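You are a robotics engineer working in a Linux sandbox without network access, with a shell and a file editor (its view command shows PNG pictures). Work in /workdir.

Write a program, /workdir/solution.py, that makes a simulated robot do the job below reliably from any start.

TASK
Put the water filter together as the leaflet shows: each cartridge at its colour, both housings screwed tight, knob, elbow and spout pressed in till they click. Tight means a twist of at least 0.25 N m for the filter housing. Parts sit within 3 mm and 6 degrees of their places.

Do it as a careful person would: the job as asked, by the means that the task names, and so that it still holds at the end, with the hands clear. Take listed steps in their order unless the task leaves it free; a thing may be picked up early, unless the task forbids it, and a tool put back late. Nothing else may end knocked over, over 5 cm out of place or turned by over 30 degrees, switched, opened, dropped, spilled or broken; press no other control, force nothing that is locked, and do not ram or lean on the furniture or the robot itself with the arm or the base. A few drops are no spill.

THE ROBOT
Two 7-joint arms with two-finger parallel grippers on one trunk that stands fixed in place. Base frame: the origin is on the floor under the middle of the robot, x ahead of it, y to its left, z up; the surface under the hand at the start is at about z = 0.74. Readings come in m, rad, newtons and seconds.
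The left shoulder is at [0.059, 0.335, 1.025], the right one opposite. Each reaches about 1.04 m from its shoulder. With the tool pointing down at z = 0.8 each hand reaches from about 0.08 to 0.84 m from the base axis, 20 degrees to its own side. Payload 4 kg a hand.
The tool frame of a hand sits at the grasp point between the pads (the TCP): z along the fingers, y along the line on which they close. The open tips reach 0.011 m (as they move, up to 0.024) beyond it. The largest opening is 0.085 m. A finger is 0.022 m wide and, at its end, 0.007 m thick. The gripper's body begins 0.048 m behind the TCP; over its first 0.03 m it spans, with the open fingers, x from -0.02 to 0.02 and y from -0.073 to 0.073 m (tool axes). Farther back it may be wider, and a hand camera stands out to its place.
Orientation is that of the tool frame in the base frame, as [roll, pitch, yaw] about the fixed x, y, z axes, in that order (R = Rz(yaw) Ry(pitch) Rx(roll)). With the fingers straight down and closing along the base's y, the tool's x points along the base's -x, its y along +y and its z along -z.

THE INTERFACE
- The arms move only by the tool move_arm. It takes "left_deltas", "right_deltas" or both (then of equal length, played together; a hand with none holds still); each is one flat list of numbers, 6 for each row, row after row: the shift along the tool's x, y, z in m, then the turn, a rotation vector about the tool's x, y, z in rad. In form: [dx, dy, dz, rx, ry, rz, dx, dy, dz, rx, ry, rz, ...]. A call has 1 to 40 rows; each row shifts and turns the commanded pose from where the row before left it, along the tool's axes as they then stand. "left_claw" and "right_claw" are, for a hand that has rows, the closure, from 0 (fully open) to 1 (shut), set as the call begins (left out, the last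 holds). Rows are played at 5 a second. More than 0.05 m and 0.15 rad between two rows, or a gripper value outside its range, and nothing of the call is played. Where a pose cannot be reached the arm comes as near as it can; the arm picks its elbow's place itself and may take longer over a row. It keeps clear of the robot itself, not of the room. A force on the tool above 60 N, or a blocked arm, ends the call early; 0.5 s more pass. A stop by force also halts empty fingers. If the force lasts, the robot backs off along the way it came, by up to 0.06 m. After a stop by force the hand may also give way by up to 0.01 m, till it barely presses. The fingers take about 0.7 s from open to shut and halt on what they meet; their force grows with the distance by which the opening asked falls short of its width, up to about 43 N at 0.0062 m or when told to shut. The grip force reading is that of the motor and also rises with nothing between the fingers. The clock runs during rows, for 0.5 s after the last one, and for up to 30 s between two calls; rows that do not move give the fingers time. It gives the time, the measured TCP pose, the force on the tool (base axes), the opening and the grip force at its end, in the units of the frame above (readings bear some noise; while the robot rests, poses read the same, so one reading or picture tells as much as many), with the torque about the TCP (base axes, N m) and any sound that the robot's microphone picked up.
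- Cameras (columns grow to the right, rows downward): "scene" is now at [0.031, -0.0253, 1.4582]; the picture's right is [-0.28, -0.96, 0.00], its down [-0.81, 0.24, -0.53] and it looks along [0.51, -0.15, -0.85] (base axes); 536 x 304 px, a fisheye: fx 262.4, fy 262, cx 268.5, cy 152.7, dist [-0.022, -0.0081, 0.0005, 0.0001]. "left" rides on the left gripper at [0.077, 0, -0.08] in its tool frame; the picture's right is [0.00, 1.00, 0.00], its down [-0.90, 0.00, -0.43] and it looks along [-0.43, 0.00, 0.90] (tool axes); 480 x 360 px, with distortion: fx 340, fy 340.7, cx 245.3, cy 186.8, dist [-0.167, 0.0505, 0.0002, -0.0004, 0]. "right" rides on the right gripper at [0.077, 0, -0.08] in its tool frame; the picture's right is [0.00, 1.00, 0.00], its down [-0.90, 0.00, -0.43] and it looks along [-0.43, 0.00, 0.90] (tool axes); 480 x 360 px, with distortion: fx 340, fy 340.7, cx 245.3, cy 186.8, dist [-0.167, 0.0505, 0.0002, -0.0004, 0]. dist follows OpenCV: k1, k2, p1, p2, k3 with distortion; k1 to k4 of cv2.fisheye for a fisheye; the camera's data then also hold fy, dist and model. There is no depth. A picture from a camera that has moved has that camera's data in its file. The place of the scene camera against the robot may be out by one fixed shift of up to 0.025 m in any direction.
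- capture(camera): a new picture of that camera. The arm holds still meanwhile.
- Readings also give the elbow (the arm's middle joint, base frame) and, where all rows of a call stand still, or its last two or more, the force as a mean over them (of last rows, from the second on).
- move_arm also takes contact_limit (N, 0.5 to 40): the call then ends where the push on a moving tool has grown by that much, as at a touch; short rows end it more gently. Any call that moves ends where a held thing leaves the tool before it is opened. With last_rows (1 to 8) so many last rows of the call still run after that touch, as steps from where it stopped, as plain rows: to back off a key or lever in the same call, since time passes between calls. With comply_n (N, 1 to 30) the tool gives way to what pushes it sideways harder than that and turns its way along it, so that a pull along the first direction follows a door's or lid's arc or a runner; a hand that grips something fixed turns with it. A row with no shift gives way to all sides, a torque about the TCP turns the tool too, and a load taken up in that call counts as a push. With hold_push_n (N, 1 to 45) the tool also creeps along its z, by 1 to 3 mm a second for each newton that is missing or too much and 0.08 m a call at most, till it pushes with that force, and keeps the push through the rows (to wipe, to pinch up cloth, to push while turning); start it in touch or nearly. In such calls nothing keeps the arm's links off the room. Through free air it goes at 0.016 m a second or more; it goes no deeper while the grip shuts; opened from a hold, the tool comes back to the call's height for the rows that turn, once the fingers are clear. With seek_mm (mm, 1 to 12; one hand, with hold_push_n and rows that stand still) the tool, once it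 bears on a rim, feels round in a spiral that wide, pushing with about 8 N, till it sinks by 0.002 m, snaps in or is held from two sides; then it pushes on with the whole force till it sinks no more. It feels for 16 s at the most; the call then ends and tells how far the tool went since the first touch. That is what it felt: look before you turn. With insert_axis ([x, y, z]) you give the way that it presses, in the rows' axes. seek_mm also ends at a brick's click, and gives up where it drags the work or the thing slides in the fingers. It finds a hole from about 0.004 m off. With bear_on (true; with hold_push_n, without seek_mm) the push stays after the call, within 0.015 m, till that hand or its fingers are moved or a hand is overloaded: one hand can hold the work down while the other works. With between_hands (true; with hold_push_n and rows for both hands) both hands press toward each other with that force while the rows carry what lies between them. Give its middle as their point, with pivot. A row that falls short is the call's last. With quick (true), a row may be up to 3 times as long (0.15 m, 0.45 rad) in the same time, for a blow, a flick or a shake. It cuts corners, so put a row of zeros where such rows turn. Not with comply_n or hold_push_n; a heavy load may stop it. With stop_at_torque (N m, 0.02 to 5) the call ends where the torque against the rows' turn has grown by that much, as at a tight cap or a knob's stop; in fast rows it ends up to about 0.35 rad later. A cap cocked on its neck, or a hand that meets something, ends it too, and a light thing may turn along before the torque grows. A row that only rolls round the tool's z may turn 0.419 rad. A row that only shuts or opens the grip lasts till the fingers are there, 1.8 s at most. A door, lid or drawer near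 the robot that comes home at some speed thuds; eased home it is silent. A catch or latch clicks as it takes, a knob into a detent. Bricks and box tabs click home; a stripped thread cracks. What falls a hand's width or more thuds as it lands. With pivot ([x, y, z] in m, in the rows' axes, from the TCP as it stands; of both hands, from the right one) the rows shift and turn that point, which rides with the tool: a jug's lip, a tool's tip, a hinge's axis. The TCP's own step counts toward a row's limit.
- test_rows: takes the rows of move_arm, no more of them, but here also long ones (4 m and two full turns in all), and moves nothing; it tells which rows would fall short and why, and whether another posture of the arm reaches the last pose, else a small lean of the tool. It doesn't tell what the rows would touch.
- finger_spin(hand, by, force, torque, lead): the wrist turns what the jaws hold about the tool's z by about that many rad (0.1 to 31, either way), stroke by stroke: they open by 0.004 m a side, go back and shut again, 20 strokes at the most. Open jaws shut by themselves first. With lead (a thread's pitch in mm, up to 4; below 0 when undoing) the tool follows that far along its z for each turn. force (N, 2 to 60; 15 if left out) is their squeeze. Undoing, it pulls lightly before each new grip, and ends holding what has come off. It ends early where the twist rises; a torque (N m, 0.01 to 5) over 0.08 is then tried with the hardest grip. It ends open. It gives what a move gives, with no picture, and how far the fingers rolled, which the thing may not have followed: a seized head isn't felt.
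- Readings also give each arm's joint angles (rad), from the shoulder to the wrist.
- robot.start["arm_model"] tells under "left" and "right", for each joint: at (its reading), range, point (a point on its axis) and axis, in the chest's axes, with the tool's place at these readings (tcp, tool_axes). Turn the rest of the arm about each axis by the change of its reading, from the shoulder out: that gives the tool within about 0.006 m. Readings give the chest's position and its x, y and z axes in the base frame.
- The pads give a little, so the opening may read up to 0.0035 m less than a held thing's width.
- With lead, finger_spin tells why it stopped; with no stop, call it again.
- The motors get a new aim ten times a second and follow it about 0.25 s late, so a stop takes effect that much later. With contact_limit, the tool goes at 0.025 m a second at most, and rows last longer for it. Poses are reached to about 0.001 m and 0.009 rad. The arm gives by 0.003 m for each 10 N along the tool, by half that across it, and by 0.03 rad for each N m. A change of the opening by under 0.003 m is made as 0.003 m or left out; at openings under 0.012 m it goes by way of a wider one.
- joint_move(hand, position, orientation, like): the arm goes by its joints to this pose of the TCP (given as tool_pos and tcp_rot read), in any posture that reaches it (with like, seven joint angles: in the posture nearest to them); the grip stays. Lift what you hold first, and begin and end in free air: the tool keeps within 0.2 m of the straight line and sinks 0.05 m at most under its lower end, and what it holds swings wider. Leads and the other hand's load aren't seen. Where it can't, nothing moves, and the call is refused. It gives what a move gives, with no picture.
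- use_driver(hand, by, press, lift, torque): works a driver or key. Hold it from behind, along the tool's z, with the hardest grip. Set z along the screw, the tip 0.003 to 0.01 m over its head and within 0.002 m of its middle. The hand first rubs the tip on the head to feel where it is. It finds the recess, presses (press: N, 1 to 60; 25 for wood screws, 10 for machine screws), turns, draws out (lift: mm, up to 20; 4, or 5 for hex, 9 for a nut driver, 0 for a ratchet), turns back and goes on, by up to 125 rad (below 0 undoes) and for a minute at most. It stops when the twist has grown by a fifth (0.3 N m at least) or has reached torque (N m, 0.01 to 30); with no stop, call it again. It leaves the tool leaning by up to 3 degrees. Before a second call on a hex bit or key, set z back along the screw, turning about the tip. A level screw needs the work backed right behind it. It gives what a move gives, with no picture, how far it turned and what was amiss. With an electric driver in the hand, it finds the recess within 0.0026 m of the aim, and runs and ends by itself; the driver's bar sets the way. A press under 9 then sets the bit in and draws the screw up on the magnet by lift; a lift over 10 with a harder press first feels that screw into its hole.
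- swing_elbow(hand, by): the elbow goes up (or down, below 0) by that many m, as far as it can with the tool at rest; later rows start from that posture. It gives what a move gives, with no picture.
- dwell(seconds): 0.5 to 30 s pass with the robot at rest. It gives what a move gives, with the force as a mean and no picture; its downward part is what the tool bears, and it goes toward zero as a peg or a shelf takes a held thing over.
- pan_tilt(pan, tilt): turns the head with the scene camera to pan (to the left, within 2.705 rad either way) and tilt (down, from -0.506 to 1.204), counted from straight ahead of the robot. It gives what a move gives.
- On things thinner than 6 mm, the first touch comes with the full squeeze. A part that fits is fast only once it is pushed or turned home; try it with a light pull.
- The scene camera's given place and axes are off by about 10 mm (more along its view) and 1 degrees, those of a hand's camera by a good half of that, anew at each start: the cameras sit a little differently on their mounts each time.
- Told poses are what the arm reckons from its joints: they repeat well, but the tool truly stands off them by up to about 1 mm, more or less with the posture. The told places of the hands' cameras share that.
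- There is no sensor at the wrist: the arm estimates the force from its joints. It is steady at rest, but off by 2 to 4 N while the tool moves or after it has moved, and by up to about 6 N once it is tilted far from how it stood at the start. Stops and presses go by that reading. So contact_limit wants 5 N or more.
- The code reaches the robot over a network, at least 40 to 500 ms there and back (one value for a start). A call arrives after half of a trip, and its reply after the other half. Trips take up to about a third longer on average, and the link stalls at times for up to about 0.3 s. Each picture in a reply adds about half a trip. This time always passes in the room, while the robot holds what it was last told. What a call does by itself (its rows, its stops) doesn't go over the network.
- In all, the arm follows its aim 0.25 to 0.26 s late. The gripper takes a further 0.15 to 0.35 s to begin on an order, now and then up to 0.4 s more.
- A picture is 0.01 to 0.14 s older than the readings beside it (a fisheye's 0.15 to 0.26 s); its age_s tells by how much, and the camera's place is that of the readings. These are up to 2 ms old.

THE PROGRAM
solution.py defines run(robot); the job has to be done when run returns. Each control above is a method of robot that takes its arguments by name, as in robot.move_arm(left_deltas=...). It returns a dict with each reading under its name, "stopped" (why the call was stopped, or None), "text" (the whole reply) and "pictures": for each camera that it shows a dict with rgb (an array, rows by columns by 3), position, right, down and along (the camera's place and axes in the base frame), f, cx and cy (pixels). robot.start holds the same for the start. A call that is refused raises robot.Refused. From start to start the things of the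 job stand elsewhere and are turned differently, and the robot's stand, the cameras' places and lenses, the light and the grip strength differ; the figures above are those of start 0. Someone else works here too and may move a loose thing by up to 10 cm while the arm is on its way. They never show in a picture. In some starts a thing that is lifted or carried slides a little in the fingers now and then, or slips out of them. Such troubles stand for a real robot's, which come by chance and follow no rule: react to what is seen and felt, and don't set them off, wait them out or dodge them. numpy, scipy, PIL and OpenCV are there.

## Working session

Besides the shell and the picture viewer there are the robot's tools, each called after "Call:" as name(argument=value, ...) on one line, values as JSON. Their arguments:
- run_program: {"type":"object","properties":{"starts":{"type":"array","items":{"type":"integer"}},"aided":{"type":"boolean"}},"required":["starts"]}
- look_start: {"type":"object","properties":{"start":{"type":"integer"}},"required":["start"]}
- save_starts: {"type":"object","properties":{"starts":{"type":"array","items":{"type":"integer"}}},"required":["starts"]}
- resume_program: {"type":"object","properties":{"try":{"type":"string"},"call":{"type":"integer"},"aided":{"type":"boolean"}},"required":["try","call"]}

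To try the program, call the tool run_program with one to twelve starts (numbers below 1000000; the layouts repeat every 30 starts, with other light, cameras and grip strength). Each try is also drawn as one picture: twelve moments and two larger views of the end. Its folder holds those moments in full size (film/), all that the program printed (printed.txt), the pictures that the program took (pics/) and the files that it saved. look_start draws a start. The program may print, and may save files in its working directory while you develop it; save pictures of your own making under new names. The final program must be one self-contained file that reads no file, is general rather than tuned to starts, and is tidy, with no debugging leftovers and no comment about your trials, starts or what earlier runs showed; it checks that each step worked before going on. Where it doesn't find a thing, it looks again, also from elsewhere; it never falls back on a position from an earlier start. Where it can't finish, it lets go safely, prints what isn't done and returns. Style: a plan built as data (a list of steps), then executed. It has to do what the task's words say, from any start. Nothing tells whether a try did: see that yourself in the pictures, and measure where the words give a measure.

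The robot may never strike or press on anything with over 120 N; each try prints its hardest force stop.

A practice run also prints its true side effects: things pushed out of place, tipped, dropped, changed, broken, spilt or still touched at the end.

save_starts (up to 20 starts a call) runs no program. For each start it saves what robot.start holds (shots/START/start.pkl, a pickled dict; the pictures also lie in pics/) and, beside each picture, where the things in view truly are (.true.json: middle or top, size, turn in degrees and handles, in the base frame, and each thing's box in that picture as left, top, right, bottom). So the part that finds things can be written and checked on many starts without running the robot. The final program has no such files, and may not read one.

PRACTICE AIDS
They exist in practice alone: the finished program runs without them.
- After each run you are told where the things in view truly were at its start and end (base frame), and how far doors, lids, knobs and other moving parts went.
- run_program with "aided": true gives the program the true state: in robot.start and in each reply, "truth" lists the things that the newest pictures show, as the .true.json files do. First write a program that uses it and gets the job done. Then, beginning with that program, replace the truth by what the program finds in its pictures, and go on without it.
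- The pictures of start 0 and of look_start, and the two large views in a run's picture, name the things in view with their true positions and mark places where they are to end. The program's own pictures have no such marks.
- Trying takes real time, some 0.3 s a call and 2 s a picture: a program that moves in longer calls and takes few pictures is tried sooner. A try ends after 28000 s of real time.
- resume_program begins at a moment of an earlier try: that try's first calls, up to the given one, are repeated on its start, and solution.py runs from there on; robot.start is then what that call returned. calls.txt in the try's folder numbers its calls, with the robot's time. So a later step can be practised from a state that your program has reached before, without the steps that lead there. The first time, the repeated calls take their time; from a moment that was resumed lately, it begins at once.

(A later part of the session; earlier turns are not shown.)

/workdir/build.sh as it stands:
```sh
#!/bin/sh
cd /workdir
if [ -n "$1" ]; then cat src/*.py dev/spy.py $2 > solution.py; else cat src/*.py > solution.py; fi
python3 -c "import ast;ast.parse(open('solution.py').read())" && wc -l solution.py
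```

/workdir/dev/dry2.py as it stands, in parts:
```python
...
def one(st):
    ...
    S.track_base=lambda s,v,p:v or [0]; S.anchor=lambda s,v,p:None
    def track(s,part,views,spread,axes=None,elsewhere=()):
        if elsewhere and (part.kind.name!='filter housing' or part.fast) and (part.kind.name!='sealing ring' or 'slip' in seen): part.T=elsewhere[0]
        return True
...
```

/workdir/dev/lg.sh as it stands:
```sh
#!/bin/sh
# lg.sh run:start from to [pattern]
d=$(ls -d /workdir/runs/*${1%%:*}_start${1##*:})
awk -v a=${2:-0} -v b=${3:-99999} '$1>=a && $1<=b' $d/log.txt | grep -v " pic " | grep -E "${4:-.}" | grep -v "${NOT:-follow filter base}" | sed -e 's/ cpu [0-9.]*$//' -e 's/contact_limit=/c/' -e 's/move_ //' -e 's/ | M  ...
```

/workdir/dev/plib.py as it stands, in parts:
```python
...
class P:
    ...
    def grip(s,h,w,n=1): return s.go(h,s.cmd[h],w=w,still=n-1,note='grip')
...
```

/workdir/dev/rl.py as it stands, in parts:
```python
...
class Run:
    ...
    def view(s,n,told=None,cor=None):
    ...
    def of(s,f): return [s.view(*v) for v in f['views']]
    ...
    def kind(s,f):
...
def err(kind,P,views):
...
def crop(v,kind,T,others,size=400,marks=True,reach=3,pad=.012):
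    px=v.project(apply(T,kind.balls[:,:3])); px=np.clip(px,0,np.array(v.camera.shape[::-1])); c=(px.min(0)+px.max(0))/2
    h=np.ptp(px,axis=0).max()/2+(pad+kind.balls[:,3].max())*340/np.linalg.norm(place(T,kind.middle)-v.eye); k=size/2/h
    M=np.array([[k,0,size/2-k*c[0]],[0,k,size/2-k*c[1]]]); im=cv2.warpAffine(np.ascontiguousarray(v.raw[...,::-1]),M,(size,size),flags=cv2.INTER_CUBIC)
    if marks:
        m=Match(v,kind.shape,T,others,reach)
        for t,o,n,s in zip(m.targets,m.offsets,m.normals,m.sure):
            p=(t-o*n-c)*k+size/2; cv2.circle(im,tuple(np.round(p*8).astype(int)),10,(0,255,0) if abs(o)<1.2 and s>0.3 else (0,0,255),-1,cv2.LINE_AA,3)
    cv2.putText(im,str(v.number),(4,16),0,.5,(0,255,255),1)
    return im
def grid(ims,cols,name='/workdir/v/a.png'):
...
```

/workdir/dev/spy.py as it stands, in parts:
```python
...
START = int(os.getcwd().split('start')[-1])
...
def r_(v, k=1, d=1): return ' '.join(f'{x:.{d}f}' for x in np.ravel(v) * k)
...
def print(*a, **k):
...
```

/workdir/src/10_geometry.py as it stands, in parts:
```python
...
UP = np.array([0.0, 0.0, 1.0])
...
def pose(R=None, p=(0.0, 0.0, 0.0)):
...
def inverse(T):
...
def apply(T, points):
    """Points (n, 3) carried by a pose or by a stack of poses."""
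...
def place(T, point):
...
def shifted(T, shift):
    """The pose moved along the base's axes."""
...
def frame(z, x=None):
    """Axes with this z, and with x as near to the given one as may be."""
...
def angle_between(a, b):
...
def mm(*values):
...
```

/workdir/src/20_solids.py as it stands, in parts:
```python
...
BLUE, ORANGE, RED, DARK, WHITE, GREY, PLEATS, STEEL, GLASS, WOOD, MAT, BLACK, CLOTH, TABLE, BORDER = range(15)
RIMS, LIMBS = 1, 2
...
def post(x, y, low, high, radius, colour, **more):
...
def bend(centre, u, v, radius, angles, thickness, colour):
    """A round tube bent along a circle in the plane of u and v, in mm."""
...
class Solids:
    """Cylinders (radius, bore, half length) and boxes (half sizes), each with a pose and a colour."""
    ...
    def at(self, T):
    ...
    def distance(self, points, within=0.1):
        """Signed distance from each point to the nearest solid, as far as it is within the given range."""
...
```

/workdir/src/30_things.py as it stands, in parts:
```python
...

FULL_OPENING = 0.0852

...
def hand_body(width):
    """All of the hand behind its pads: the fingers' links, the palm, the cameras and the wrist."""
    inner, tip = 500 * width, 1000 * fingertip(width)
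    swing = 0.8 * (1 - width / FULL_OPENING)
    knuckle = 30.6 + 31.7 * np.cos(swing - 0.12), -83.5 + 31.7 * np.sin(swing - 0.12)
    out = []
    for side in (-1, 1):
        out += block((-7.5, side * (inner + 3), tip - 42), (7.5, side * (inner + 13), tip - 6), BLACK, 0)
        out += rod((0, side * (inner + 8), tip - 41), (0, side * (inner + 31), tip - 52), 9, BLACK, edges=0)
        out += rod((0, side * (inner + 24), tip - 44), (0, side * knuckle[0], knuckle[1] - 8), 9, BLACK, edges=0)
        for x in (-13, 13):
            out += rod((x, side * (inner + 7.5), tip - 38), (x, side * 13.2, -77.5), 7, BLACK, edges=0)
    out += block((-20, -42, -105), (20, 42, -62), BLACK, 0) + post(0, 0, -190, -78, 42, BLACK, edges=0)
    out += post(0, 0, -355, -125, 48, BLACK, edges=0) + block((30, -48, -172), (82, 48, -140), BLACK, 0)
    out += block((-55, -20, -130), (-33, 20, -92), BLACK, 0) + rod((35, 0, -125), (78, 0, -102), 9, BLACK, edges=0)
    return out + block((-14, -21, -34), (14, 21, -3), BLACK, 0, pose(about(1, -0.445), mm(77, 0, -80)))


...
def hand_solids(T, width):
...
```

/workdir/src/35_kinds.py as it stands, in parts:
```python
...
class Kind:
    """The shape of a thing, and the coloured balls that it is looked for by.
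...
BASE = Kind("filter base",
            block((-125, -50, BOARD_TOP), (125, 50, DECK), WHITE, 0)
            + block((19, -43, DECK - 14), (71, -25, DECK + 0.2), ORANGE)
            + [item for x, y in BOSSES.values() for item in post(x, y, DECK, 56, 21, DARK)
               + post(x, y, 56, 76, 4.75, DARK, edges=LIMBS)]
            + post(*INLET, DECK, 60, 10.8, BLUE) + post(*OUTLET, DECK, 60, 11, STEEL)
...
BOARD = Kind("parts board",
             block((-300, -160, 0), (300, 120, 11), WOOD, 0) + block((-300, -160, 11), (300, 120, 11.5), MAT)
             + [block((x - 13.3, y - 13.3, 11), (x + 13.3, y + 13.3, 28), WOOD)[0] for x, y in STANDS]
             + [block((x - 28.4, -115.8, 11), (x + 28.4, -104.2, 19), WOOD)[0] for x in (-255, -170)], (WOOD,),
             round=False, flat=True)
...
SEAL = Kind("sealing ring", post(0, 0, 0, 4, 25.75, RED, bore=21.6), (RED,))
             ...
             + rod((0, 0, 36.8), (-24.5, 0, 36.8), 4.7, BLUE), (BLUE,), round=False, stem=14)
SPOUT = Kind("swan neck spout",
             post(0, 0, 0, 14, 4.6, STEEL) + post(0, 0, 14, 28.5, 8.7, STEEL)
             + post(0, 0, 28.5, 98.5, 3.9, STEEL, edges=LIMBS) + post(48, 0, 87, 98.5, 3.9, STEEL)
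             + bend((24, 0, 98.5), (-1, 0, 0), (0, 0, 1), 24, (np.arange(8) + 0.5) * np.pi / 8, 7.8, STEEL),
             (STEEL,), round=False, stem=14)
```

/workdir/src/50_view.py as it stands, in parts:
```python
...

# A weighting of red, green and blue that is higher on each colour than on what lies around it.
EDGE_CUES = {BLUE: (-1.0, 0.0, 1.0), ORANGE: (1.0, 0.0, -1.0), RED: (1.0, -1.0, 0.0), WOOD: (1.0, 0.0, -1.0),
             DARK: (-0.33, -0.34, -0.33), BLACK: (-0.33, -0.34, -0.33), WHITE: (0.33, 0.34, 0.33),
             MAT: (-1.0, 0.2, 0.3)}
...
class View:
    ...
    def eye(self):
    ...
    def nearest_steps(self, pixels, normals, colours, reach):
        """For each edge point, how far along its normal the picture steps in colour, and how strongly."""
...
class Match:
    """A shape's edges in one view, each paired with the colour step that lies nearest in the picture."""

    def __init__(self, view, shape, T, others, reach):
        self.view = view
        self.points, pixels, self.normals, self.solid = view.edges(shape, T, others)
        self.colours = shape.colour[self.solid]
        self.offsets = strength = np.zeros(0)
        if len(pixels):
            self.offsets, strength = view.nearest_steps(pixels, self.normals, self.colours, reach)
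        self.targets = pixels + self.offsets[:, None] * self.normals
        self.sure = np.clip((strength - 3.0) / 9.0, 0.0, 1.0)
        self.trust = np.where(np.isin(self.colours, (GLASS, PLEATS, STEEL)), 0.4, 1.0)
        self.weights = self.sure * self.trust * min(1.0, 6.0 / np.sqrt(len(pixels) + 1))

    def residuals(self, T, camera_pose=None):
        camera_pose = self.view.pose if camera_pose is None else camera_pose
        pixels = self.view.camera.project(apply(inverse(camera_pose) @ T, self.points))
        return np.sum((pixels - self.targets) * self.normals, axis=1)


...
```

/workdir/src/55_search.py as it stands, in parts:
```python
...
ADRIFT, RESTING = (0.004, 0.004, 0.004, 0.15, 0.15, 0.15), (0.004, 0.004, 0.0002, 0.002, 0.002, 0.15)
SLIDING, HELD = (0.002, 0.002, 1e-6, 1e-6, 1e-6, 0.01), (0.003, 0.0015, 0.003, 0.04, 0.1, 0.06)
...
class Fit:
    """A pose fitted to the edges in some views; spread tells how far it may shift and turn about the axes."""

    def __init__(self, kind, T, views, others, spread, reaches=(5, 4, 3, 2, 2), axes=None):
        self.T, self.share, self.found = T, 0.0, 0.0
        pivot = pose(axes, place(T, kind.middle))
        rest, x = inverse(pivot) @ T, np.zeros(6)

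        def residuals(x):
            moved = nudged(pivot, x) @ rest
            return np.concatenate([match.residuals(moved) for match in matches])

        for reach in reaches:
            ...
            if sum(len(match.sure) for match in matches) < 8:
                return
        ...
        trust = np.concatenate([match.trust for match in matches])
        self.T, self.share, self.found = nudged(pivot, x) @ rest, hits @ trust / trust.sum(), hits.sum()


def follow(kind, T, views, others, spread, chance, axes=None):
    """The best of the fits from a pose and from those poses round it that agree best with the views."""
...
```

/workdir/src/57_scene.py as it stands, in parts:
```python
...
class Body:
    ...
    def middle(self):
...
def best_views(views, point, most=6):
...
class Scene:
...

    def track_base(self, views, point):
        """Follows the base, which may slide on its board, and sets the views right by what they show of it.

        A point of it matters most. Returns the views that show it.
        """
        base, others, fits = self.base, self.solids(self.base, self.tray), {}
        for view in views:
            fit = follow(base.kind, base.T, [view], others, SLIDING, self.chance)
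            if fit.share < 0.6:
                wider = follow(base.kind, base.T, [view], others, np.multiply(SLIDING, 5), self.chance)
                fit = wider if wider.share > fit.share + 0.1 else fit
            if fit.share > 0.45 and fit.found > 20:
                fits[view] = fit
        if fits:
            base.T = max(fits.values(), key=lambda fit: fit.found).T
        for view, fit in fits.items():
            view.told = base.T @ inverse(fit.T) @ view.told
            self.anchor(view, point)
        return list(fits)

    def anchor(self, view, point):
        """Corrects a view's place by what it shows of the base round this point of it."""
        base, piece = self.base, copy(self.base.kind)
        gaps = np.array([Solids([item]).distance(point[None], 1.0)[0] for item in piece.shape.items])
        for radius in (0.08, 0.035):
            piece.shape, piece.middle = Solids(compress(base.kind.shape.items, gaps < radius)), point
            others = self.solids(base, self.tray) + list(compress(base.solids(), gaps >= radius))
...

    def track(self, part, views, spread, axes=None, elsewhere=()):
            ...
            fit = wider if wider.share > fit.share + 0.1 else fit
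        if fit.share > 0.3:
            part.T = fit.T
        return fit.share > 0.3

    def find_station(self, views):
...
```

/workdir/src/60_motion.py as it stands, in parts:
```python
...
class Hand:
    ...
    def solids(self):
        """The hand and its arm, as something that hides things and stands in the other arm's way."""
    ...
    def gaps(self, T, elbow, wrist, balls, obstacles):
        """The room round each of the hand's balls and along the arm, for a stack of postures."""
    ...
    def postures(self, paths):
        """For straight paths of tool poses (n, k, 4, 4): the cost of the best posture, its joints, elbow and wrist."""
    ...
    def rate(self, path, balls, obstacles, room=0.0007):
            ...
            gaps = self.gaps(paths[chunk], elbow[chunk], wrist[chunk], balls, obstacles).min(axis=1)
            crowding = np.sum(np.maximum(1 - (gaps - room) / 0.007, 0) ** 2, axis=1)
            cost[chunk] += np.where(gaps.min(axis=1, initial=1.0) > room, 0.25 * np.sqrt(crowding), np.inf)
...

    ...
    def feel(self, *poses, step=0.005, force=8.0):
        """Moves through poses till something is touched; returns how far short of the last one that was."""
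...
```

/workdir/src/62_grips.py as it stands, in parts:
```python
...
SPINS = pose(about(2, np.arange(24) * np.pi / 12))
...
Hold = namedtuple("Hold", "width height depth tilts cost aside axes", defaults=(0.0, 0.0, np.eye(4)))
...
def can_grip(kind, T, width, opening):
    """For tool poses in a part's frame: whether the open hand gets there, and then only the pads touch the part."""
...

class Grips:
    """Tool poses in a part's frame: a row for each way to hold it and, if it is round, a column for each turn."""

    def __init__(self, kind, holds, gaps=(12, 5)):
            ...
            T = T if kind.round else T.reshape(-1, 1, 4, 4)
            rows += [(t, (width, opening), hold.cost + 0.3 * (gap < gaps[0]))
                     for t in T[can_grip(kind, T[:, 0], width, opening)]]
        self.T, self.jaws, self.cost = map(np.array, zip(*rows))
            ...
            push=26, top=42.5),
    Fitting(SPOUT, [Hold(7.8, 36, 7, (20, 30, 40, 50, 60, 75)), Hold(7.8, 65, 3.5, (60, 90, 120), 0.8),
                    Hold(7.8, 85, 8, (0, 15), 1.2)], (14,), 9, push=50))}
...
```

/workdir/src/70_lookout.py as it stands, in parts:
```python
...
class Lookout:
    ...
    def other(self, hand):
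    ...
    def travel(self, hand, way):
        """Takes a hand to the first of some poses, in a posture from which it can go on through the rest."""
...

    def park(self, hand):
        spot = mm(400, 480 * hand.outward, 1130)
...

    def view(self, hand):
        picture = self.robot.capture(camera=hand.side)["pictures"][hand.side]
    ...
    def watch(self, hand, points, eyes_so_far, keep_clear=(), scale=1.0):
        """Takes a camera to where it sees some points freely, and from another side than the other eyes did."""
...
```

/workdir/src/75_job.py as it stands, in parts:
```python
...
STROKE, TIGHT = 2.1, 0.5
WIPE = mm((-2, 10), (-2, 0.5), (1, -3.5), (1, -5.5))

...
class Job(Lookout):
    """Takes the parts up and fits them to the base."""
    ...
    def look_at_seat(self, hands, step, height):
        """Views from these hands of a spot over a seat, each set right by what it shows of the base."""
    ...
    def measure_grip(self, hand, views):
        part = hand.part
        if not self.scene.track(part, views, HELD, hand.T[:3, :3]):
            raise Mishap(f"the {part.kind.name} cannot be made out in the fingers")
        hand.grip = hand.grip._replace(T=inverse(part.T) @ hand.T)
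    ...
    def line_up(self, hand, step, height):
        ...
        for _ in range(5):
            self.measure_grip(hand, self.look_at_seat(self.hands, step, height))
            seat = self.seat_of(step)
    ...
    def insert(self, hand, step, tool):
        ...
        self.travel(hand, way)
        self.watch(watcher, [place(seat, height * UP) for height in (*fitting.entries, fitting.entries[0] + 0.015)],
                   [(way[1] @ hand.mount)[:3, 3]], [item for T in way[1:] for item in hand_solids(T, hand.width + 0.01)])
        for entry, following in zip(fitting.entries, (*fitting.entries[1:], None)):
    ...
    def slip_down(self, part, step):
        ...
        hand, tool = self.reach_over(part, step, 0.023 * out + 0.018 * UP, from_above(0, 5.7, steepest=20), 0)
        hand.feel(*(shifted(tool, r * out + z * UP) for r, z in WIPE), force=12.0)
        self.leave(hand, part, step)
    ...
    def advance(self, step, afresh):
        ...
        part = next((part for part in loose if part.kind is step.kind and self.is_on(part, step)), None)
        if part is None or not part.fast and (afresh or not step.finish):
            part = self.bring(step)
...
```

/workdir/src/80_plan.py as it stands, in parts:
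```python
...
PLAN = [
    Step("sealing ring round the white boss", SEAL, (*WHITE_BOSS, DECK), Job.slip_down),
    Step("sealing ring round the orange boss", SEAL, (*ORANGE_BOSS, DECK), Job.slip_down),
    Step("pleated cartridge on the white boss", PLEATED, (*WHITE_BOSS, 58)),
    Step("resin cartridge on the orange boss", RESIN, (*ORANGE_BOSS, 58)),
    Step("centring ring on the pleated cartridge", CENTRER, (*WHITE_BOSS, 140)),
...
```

```bash
cd /workdir && export OMP_NUM_THREADS=1 && python3 - <<'E'
def sub(f, a, b, n=1):
    s = open(f).read(); assert s.count(a) >= 1, (f, a); open(f, 'w').write(s.replace(a, b, n))
v='src/50_view.py'
sub(v,'''        self.offsets = strength = np.zeros(0)
        if len(pixels):
            self.offsets, strength = view.nearest_steps(pixels, self.normals, self.colours, reach)
        self.targets = pixels + self.offsets[:, None] * self.normals
''','''        depth = np.linalg.norm(apply(T, self.points) - view.eye, axis=1, keepdims=True)
        stride = np.maximum(FINEST * view.camera.focal[0] / depth, 1.0)
        self.offsets = strength = np.zeros(0)
        if len(pixels):
            self.offsets, strength = view.nearest_steps(pixels, self.normals * stride, self.colours, reach)
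        self.targets = pixels + self.offsets[:, None] * self.normals * stride
        self.normals /= stride
''')
sub(v,'''    """A shape's edges in one view, each paired with the colour step that lies nearest in the picture."""
''','''    """A shape's edges in one view, each paired with the colour step that lies nearest in the picture.

    Distances count in pixels or, close to the camera, in units of the shapes' finest detail.
    """
''')
sub(v,'''# A weighting of red''','''FINEST = 0.0004
# A weighting of red''')
sub('src/57_scene.py',"        for radius in (0.08, 0.035):","        for radius in gaps.min() + mm(80, 35):")
sub('dev/rl.py',"p=(t-o*n-c)*k","p=(t-o*n/(n@n)-c)*k")
E
cat > dev/s1.py <<'E'
from rl import *
import rl
R=Run('016:66'); F=[f for f in R.follows if 'spout' in f['kind'] and 'measure' in f['where']]
G=inverse(F[0]['T'])@R.views[44]['tool']; ims=[]
for cue in (0,1):
    if cue: rl.EDGE_CUES[STEEL]=(-.33,-.34,-.33)
    for f in F[:4]+F[-2:]:
        vs=R.of(f); T=vs[0].tool@inverse(G)
        a=Fit(SPOUT,T,vs,f['others'],HELD,axes=vs[0].tool[:3,:3]); b=follow(SPOUT,T,vs,f['others'],HELD,np.random.default_rng(0),vs[0].tool[:3,:3])
        print(cue,vs[0].number,'prior',err(SPOUT,T,vs).round(1),'local %.2f'%a.share,err(SPOUT,a.T,vs).round(1),'follow %.2f'%b.share,err(SPOUT,b.T,vs).round(1))
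        if cue and f in F[:1]+F[-1:]: ims+=[crop(v,SPOUT,t,f['others']) for t in (T,b.T) for v in vs]
grid(ims,4)
E
sed -i 's/if cue and f in F\[:1\]+F\[-1:\]/if cue and (f is F[0] or f is F[-1])/' dev/s1.py; python3 dev/s1.py
```

```text
0 44 prior [-1.6 -1.7  0.6 -0.8] local 0.67 [-0.5 -3.8  1.7  2. ] follow 0.78 [-3.8 -5.6 -2.5 11.5]
0 46 prior [-1.8 -2.4 -0.3 -1.1] local 0.67 [-1.6 -4.8  1.5 -3.2] follow 0.76 [-1.4 -1.5 -8.  -3.6]
0 48 prior [-1.8 -1.8  0.9 -1.1] local 0.65 [-1.4 -3.8  2.1 -1.4] follow 0.81 [ 0.3  0.2 -4.  -4.7]
0 50 prior [-0.9 -1.9  1.  -1.1] local 0.62 [-0.3 -4.4  1.8 -1. ] follow 0.75 [-0.3 -1.4 -5.7 -6.6]
0 60 prior [-1.3 -1.9 -0.5 -1.4] local 0.64 [-1.8 -1.1 -2.6 -2.9] follow 0.64 [-1.8 -1.1 -2.6 -2.9]
0 62 prior [-1.4 -2.   1.  -1.3] local 0.55 [-2.4 -1.2 -3.  -1.7] follow 0.62 [-0.5 -2.7 -3.4 -0.7]
1 44 prior [-1.6 -1.7  0.6 -0.8] local 0.52 [-1.5 -2.   1.2  1. ] follow 0.69 [ 0.3 -0.5 -3.9  2.5]
1 46 prior [-1.8 -2.4 -0.3 -1.1] local 0.47 [-1.3 -5.6  1.3 -0.3] follow 0.69 [-5.5 -2.9 -6.9 -8.5]
1 48 prior [-1.8 -1.8  0.9 -1.1] local 0.50 [-1.5 -3.3  1.4 -1.3] follow 0.70 [ 0.4  0.1 -3.9 -4.5]
1 50 prior [-0.9 -1.9  1.  -1.1] local 0.54 [-0.1 -5.4  3.2 -1.9] follow 0.58 [ 0.3  0.4 -5.7 -3.9]
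1 60 prior [-1.3 -1.9 -0.5 -1.4] local 0.48 [-1.8 -0.7 -2.3 -2.4] follow 0.48 [-1.8 -0.7 -2.3 -2.4]
1 62 prior [-1.4 -2.   1.  -1.3] local 0.53 [-1.5  0.5 -3.6 -3.1] follow 0.53 [-1.5  0.5 -3.6 -3.1]
```

View /workdir/v/a.png

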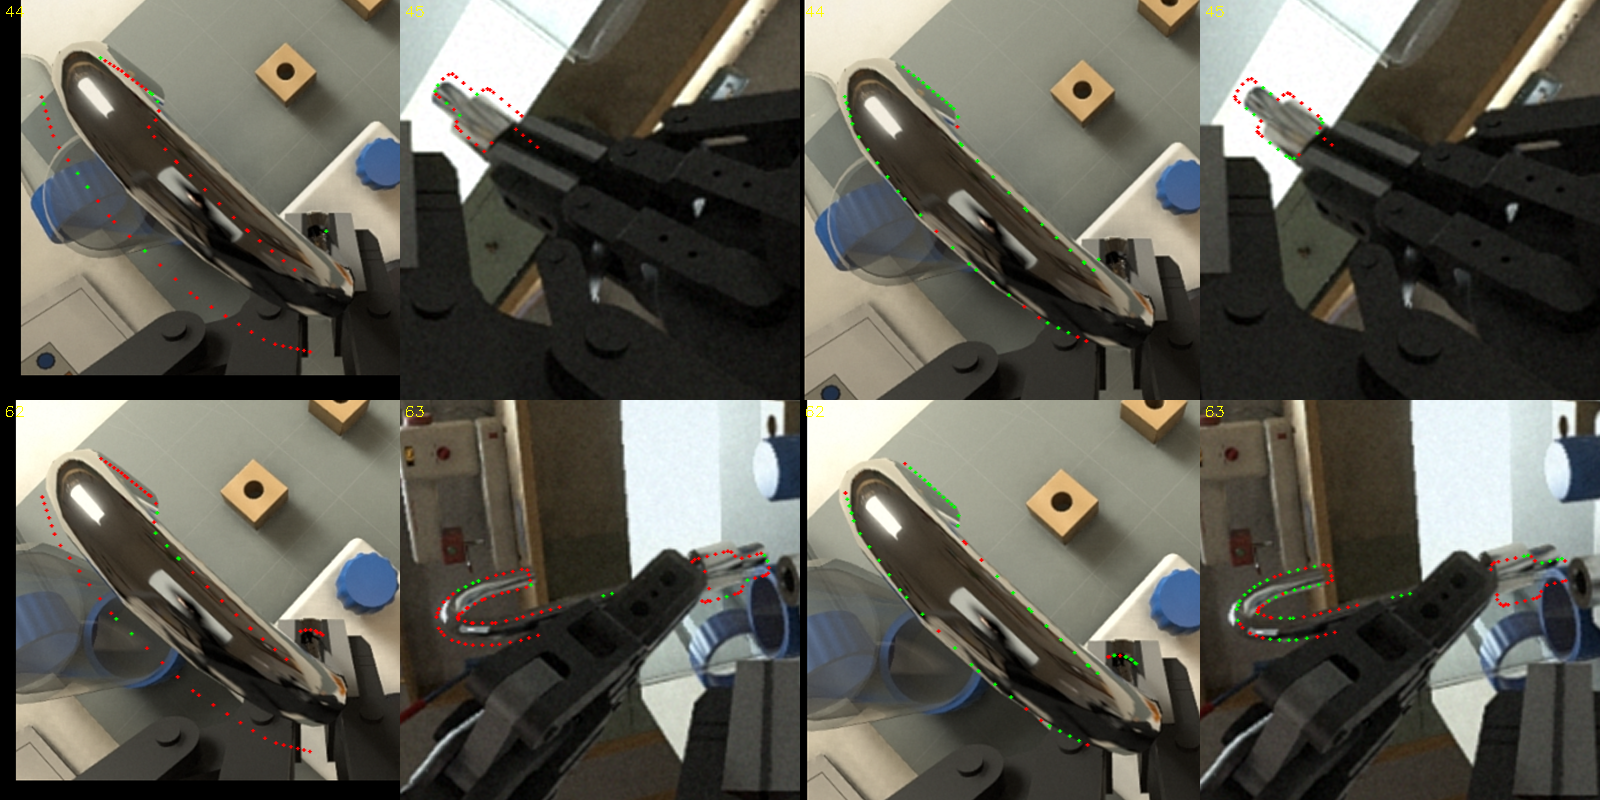

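```bash
cd /workdir && export OMP_NUM_THREADS=1 && cat > dev/s2.py <<'E'
from rl import *
R=Run('016:66')
for n in (42,44,45,62): print(n,[{k:v for k,v in t.items() if k not in('box','name')} for t in R.views[n]['truth'] if 'spout' in t['name']])
E
python3 dev/s2.py; NOT=zzz W=150 dev/lg.sh 016:66 388 450 "follow filter" | sed -e 's/ true.*//' -e 's/.*track_base//' | head -12;  python3 dev/rl.py 016:66 raw 44 raw 45 raw 55 raw 63
```

```text
42 [{'centre': [0.674, 0.302, 0.816], 'size': [0.061, 0.018, 0.128], 'yaw': 93.0, 'tilt': 6, 'foot_top_z': [0.749, 0.883]}]
44 [{'centre': [0.618, 0.218, 0.903], 'size': [0.061, 0.018, 0.128], 'yaw': 92.0, 'tilt': 1, 'foot_top_z': [0.838, 0.967]}]
45 [{'centre': [0.618, 0.218, 0.903], 'size': [0.061, 0.018, 0.128], 'yaw': 92.0, 'tilt': 1, 'foot_top_z': [0.838, 0.967]}]
62 [{'centre': [0.625, 0.216, 0.874], 'size': [0.061, 0.018, 0.128], 'yaw': 90.0, 'tilt': 7, 'foot_top_z': [0.808, 0.941]}]
 [44] share 0.94 n 88 moved 1.0 -0.6 0.0 0.0deg ERR -1.3 -0.2 0.0 tilt 0.0/0 yaw 0.4
 [45] share 0.94 n 203 moved 3.4 -0.2 0.0 0.0deg ERR 1.1 0.3 0.0 tilt 0.0/0 yaw 0.3
 [46] share 0.93 n 90 moved -2.6 -0.2 -0.0 0.2deg ERR -1.4 0.1 0.0 tilt 0.0/0 yaw 0.1
 [47] share 0.95 n 203 moved -0.0 0.0 0.0 0.0deg ERR 1.1 0.3 0.0 tilt 0.0/0 yaw 0.3
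 [48] share 0.89 n 76 moved -2.3 -0.4 0.0 0.0deg ERR -1.2 -0.1 0.0 tilt 0.0/0 yaw 0.3
 [49] share 0.95 n 204 moved 0.0 -0.0 0.0 0.0deg ERR 1.1 0.3 0.0 tilt 0.0/0 yaw 0.3
 [50] share 0.89 n 64 moved -2.1 -0.6 0.0 0.2deg ERR -1.0 -0.3 0.0 tilt 0.0/0 yaw 0.5
 [51] share 0.96 n 205 moved -0.0 -0.0 -0.0 0.0deg ERR 1.1 0.2 0.0 tilt 0.0/0 yaw 0.3
 [52] share 0.93 n 65 moved -1.9 -0.7 0.0 0.2deg ERR -0.8 -0.5 0.0 tilt 0.0/0 yaw 0.5
 [53] share 0.95 n 202 moved 0.0 0.1 -0.0 0.0deg ERR 1.1 0.3 0.0 tilt 0.0/0 yaw 0.3
 [54] share 0.79 n 46 moved -2.1 -0.5 0.0 0.1deg ERR -1.0 -0.1 0.0 tilt 0.0/0 yaw 0.4
 [55] share 0.93 n 247 moved -1.8 -0.2 -0.0 0.1deg ERR -0.6 0.1 0.0 tilt 0.0/0 yaw 0.2
```

View /workdir/v/a.png

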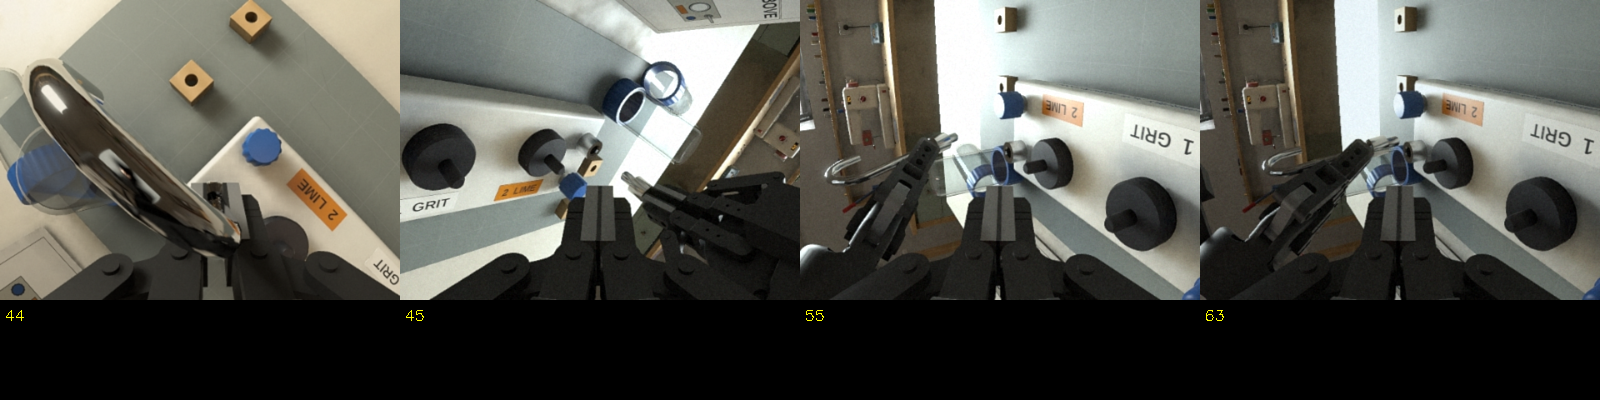

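```bash
cd /workdir && export OMP_NUM_THREADS=1 && cat > dev/s3.py <<'E'
from rl import *
import rl
def spout(h,R,r,e,c,cr):
    return Kind("swan neck spout", post(0,0,0,14,4.6,STEEL)+post(0,0,14,c,cr,STEEL)+post(0,0,c,h,r,STEEL,edges=LIMBS)+post(2*R,0,e,h,r,STEEL)+bend((R,0,h),(-1,0,0),(0,0,1),R,(np.arange(8)+.5)*np.pi/8,2*r,STEEL),(STEEL,),round=False,stem=14)
sets=[]
for name in ('016:65','016:66','016:73','016:39','016:60','016:38'):
    R=Run(name); T=[t for n,t in R.scene['parts'] if 'spout' in n][0]
    vs=best_views([R.view(n) for n in range(1,17)],place(T,SPOUT.middle),6)
    F=[f for f in R.follows if 'spout' in f['kind'] and 'locate' in f['where']]
    if F: vs+=R.of(F[1])
    others=BOARD.shape.at(R.scene['D'])+BASE.shape.at(R.scene['B'])
    sets.append([T,vs,others])
def score(p,update=False):
    k=spout(*p); tot=[]
    for s in sets:
        f=Fit(k,s[0],s[1],s[2],ADRIFT,(3,2,2)); 
        ms=[Match(v,k.shape,f.T,s[2],2) for v in s[1]]
        o=np.concatenate([m.offsets for m in ms]); w=np.concatenate([m.sure for m in ms]); tot.append(np.mean(w*np.exp(-o**2/2/.6**2)))
        if update: s[0]=f.T
    return np.mean(tot)
for cue in (0,1):
    if cue: rl.EDGE_CUES[STEEL]=(-.33,-.34,-.33)
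    p=np.array([99.5,24,4,88,28.5,8.7]); score(p,True); print('cue',cue,score(p,True))
    for i,st in enumerate([1,.5,.2,1.5,1.5,.3]):
        print(i,[(round(p[i]+d*st,1),round(score(p+d*st*np.eye(6)[i]),3)) for d in (-2,-1,0,1,2)])
E
time python3 dev/s3.py | sed 's/np.float64//g; s/[()]//g'
```

```text
cue 0 0.514757070034313
0 [97.5, 0.512, 98.5, 0.517, 99.5, 0.516, 100.5, 0.501, 101.5, 0.488]
1 [23.0, 0.478, 23.5, 0.497, 24.0, 0.516, 24.5, 0.504, 25.0, 0.484]
2 [3.6, 0.528, 3.8, 0.535, 4.0, 0.516, 4.2, 0.467, 4.4, 0.427]
3 [85.0, 0.493, 86.5, 0.503, 88.0, 0.516, 89.5, 0.513, 91.0, 0.505]
4 [25.5, 0.502, 27.0, 0.506, 28.5, 0.516, 30.0, 0.517, 31.5, 0.516]
5 [8.1, 0.5, 8.4, 0.514, 8.7, 0.516, 9.0, 0.508, 9.3, 0.49]
cue 1 0.43057734842402845
0 [97.5, 0.429, 98.5, 0.43, 99.5, 0.431, 100.5, 0.423, 101.5, 0.413]
1 [23.0, 0.407, 23.5, 0.418, 24.0, 0.431, 24.5, 0.427, 25.0, 0.413]
2 [3.6, 0.449, 3.8, 0.451, 4.0, 0.431, 4.2, 0.398, 4.4, 0.362]
3 [85.0, 0.412, 86.5, 0.423, 88.0, 0.431, 89.5, 0.428, 91.0, 0.422]
4 [25.5, 0.418, 27.0, 0.424, 28.5, 0.431, 30.0, 0.435, 31.5, 0.434]
5 [8.1, 0.422, 8.4, 0.431, 8.7, 0.431, 9.0, 0.426, 9.3, 0.414]
real	0m58.940s
user	0m58.328s
sys	0m0.119s
```

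```bash
cd /workdir && export OMP_NUM_THREADS=1 && cat > dev/ed.py <<'E'
def sub(f, a, b, n=1):
    import glob
    f = glob.glob(f'/workdir/src/{f}*')[0] if f[0].isdigit() else f
    s = open(f).read(); assert s.count(a) >= 1, (f, a); open(f, 'w').write(s.replace(a, b, n))
def between(f, a, b, new):
    import glob
    f = glob.glob(f'/workdir/src/{f}*')[0] if f[0].isdigit() else f
    s = open(f).read(); i = s.index(a); j = s.index(b, i) if b else len(s); open(f, 'w').write(s[:i] + new + s[j:])
E
cd dev && python3 - <<'E'
from ed import *
between('35','SPOUT = Kind','\n\n\n','''SPOUT = Kind("swan neck spout",
             post(0, 0, 0, 14, 4.6, STEEL) + post(0, 0, 14, 30, 8.7, STEEL)
             + post(0, 0, 30, 99.5, 3.8, STEEL, edges=LIMBS) + post(48, 0, 88.5, 99.5, 3.8, STEEL)
             + bend((24, 0, 99.5), (-1, 0, 0), (0, 0, 1), 24, (np.arange(8) + 0.5) * np.pi / 8, 7.6, STEEL),
             (STEEL,), round=False, stem=14)''')
sub('62','Hold(7.8, 36, 7, (20','Hold(7.8, 40, 7, (20')
sub('62','''            rows += [(t, (width, opening), hold.cost + 0.3 * (gap < gaps[0]))
                     for t in T[can_grip(kind, T[:, 0], width, opening)]]''','''            rows += [(t, (width, opening), hold.cost + 0.3 * (gap < gaps[0]) + foot_hidden(t[0]))
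                     for t in T[can_grip(kind, T[:, 0], width, opening)]]''')
sub('62','''class Grips:''','''def foot_hidden(T):
    """A cost for a tool pose, in a part's frame, whose camera looks down along the part and misses its foot."""
    return 3 * max(0.5 - angle_between(place(T, mm(*HAND_CAMERA)), UP), 0)


class Grips:''')
sub('30','FULL_OPENING = 0.0852','FULL_OPENING, HAND_CAMERA = 0.0852, (77, 0, -80)')
sub('30','mm(77, 0, -80)','mm(*HAND_CAMERA)')
# per-view share
sub('55','self.T, self.share, self.found = T, 0.0, 0.0','self.T, self.share, self.found, self.latest = T, 0.0, 0.0, 0.0')
sub('55','''hits @ trust / trust.sum(), hits.sum()
''','''hits @ trust / trust.sum(), hits.sum()
        last = len(hits) - len(matches[-1].sure)
        self.latest = (hits[last:].sum() + 3 * self.share) / (len(hits) - last + 3)
''')
sub('55','''    """A pose fitted to the edges in some views; spread tells how far it may shift and turn about the axes."""''',
'''    """A pose fitted to the edges in some views; spread tells how far it may shift and turn about the axes.

    Its share is that of the edges which were found in all the views, its latest that in the last view.
    """''')
between('57','    def track_base','    def anchor','''    def track_base(self, views, point):
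        """Follows the base, which may slide on its board, with what lies on it; a point of it matters most.

        The arms reckon their places a little differently, so the base is put where the first view has it, and the
        other views are set right by what they show of it. Returns the views that show it.
        """
        base, before, others, shown = self.base, self.base.T, self.solids(self.base, self.tray), []
        level = pose(frame(UP, before[:3, 0]), np.r_[before[:2, 3], self.board.T[2, 3]])
        for view in views:
            fit = follow(base.kind, level, [view], others, SLIDING, self.chance)
            if fit.share < 0.6:
                wider = follow(base.kind, level, [view], others, np.multiply(SLIDING, 5), self.chance)
                fit = wider if wider.share > fit.share + 0.1 else fit
            if fit.share > 0.45 and fit.found > 20:
                T = self.anchor(view, fit.T, point)
                if shown:
                    view.told = base.T @ inverse(T) @ view.told
                else:
                    base.T = T
                shown.append(view)
        for part in self.parts:
            if part.T is not None and np.all(np.abs(place(inverse(before), part.middle) - mm(0, 0, 140)) < mm(125, 50, 100)):
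                part.T = base.T @ inverse(before) @ part.T
        return shown

''')
between('57','    def anchor','    def track(','''    def anchor(self, view, T, point):
        """The base's pose that best fits what a view shows of it round this point."""
        items, piece = self.base.kind.shape.items, copy(self.base.kind)
        gaps = np.array([Solids([item]).distance(point[None], 1.0)[0] for item in items])
        for radius in gaps.min() + mm(80, 35):
            piece.shape, piece.middle = Solids(compress(items, gaps < radius)), point
            others = self.solids(self.base, self.tray) + list(compress(self.base.kind.shape.at(T), gaps >= radius))
            fit = Fit(piece, T, [view], others, (0.001,) * 3 + (0.002,) * 3, (3, 2, 2))
            T = fit.T if fit.found > 20 else T
        return T

''')
sub('57','''        if fit.share > 0.3:
            part.T = fit.T
        return fit.share > 0.3
''','''        there = fit.share > 0.3 and fit.latest > 0.2
        if there:
            part.T = fit.T
        return there
''')
sub('60','(gaps - room) / 0.007, 0)','(gaps - room) / (0.007 + max(room, 0)), 0)')
between('70','    def park','    def view','''    def park(self, hand, first=True):
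        """Takes a hand out of the way, after the other one if that hems it in."""
        spot = mm(400, 480 * hand.outward, 1130)
        if np.linalg.norm(hand.T[:3, 3] - spot) > 0.02:
            T = pose(frame(-UP, (1, 0, 0)), spot) @ SPINS
            try:
                self.travel(hand, [T[hand.postures(T[:, None])[0].argmin()]])
            except NoWay:
                if not first:
                    raise
                self.park(self.other(hand), False)
                self.park(hand, False)

''')
sub('75','''        part = hand.part
        if not self.scene.track(part, views, HELD''','''        part = hand.part
        part.T = hand.T @ inverse(hand.grip.T)
        if not self.scene.track(part, views, HELD''')
sub('75','self.measure_grip(hand, self.look_at_seat(self.hands, step, height))','self.measure_grip(hand, self.look_at_seat([hand, self.other(hand)], step, height))')
sub('75','''        self.watch(watcher, [place(seat, height * UP) for height in (*fitting.entries, fitting.entries[0] + 0.015)],
                   [(way[1] @ hand.mount)[:3, 3]], [item for T in way[1:] for item in hand_solids(T, hand.width + 0.01)])''',
'''        heights = *fitting.entries, fitting.entries[0] + 0.015, *[fitting.entries[0] + part.kind.middle[2]] * (part.kind is SPOUT)
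        self.watch(watcher, [place(seat, height * UP) for height in heights], [(way[1] @ hand.mount)[:3, 3]],
                   [item for T in way[1:] for item in hand_solids(T, hand.width + 0.01)])''')
sub('75','WIPE = mm((-2, 10), (-2, 0.5), (1, -3.5), (1, -5.5))','WIPE = mm((-2, 5), (-2, 0.5), (1, -4), (2, -12))')
sub('75','''        hand.feel(*(shifted(tool, r * out + z * UP) for r, z in WIPE), force=12.0)''','''        first, *rest = (shifted(tool, r * out + z * UP) for r, z in WIPE)
        hand.feel(first)
        hand.feel(*rest, step=0.002, force=18.0)''')
sub('75','not part.fast and (afresh or not step.finish)','not part.fast and (afresh and part.kind is not SEAL or not step.finish)')
E
cd .. && cat > dev/x2.py <<'E'


GROUP = {95: 'seal', 96: 'seal', 45: 'stack', 60: 'stack', 68: 'stack', 69: 'stack', 65: 'spout', 66: 'spout', 73: 'spout', 90: 'spout'}.get(START, 'seal')
PLAN[:] = {'seal': PLAN[:2], 'stack': PLAN[2:8], 'small': PLAN[8:], 'spout': PLAN[10:]}[GROUP]
ATTEMPTS = 4
if GROUP == 'seal':
    plain_line_up = Job.line_up
    def line_up(self, hand, step, height):
        a = self.chance.uniform(0, 6.28)
        return shifted(plain_line_up(self, hand, step, height), 0.0015 * np.array([np.cos(a), np.sin(a), 0]))
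    Job.line_up = line_up
E
./build.sh dev && timeout 500 python3 dev/dry2.py 5 2>&1 | tail -8; ./build.sh dev dev/x2.py
```

```text
2120 solution.py
end 785.5 calls 424 pics 127 cpu 39
5 t 786 calls 297
2131 solution.py
```

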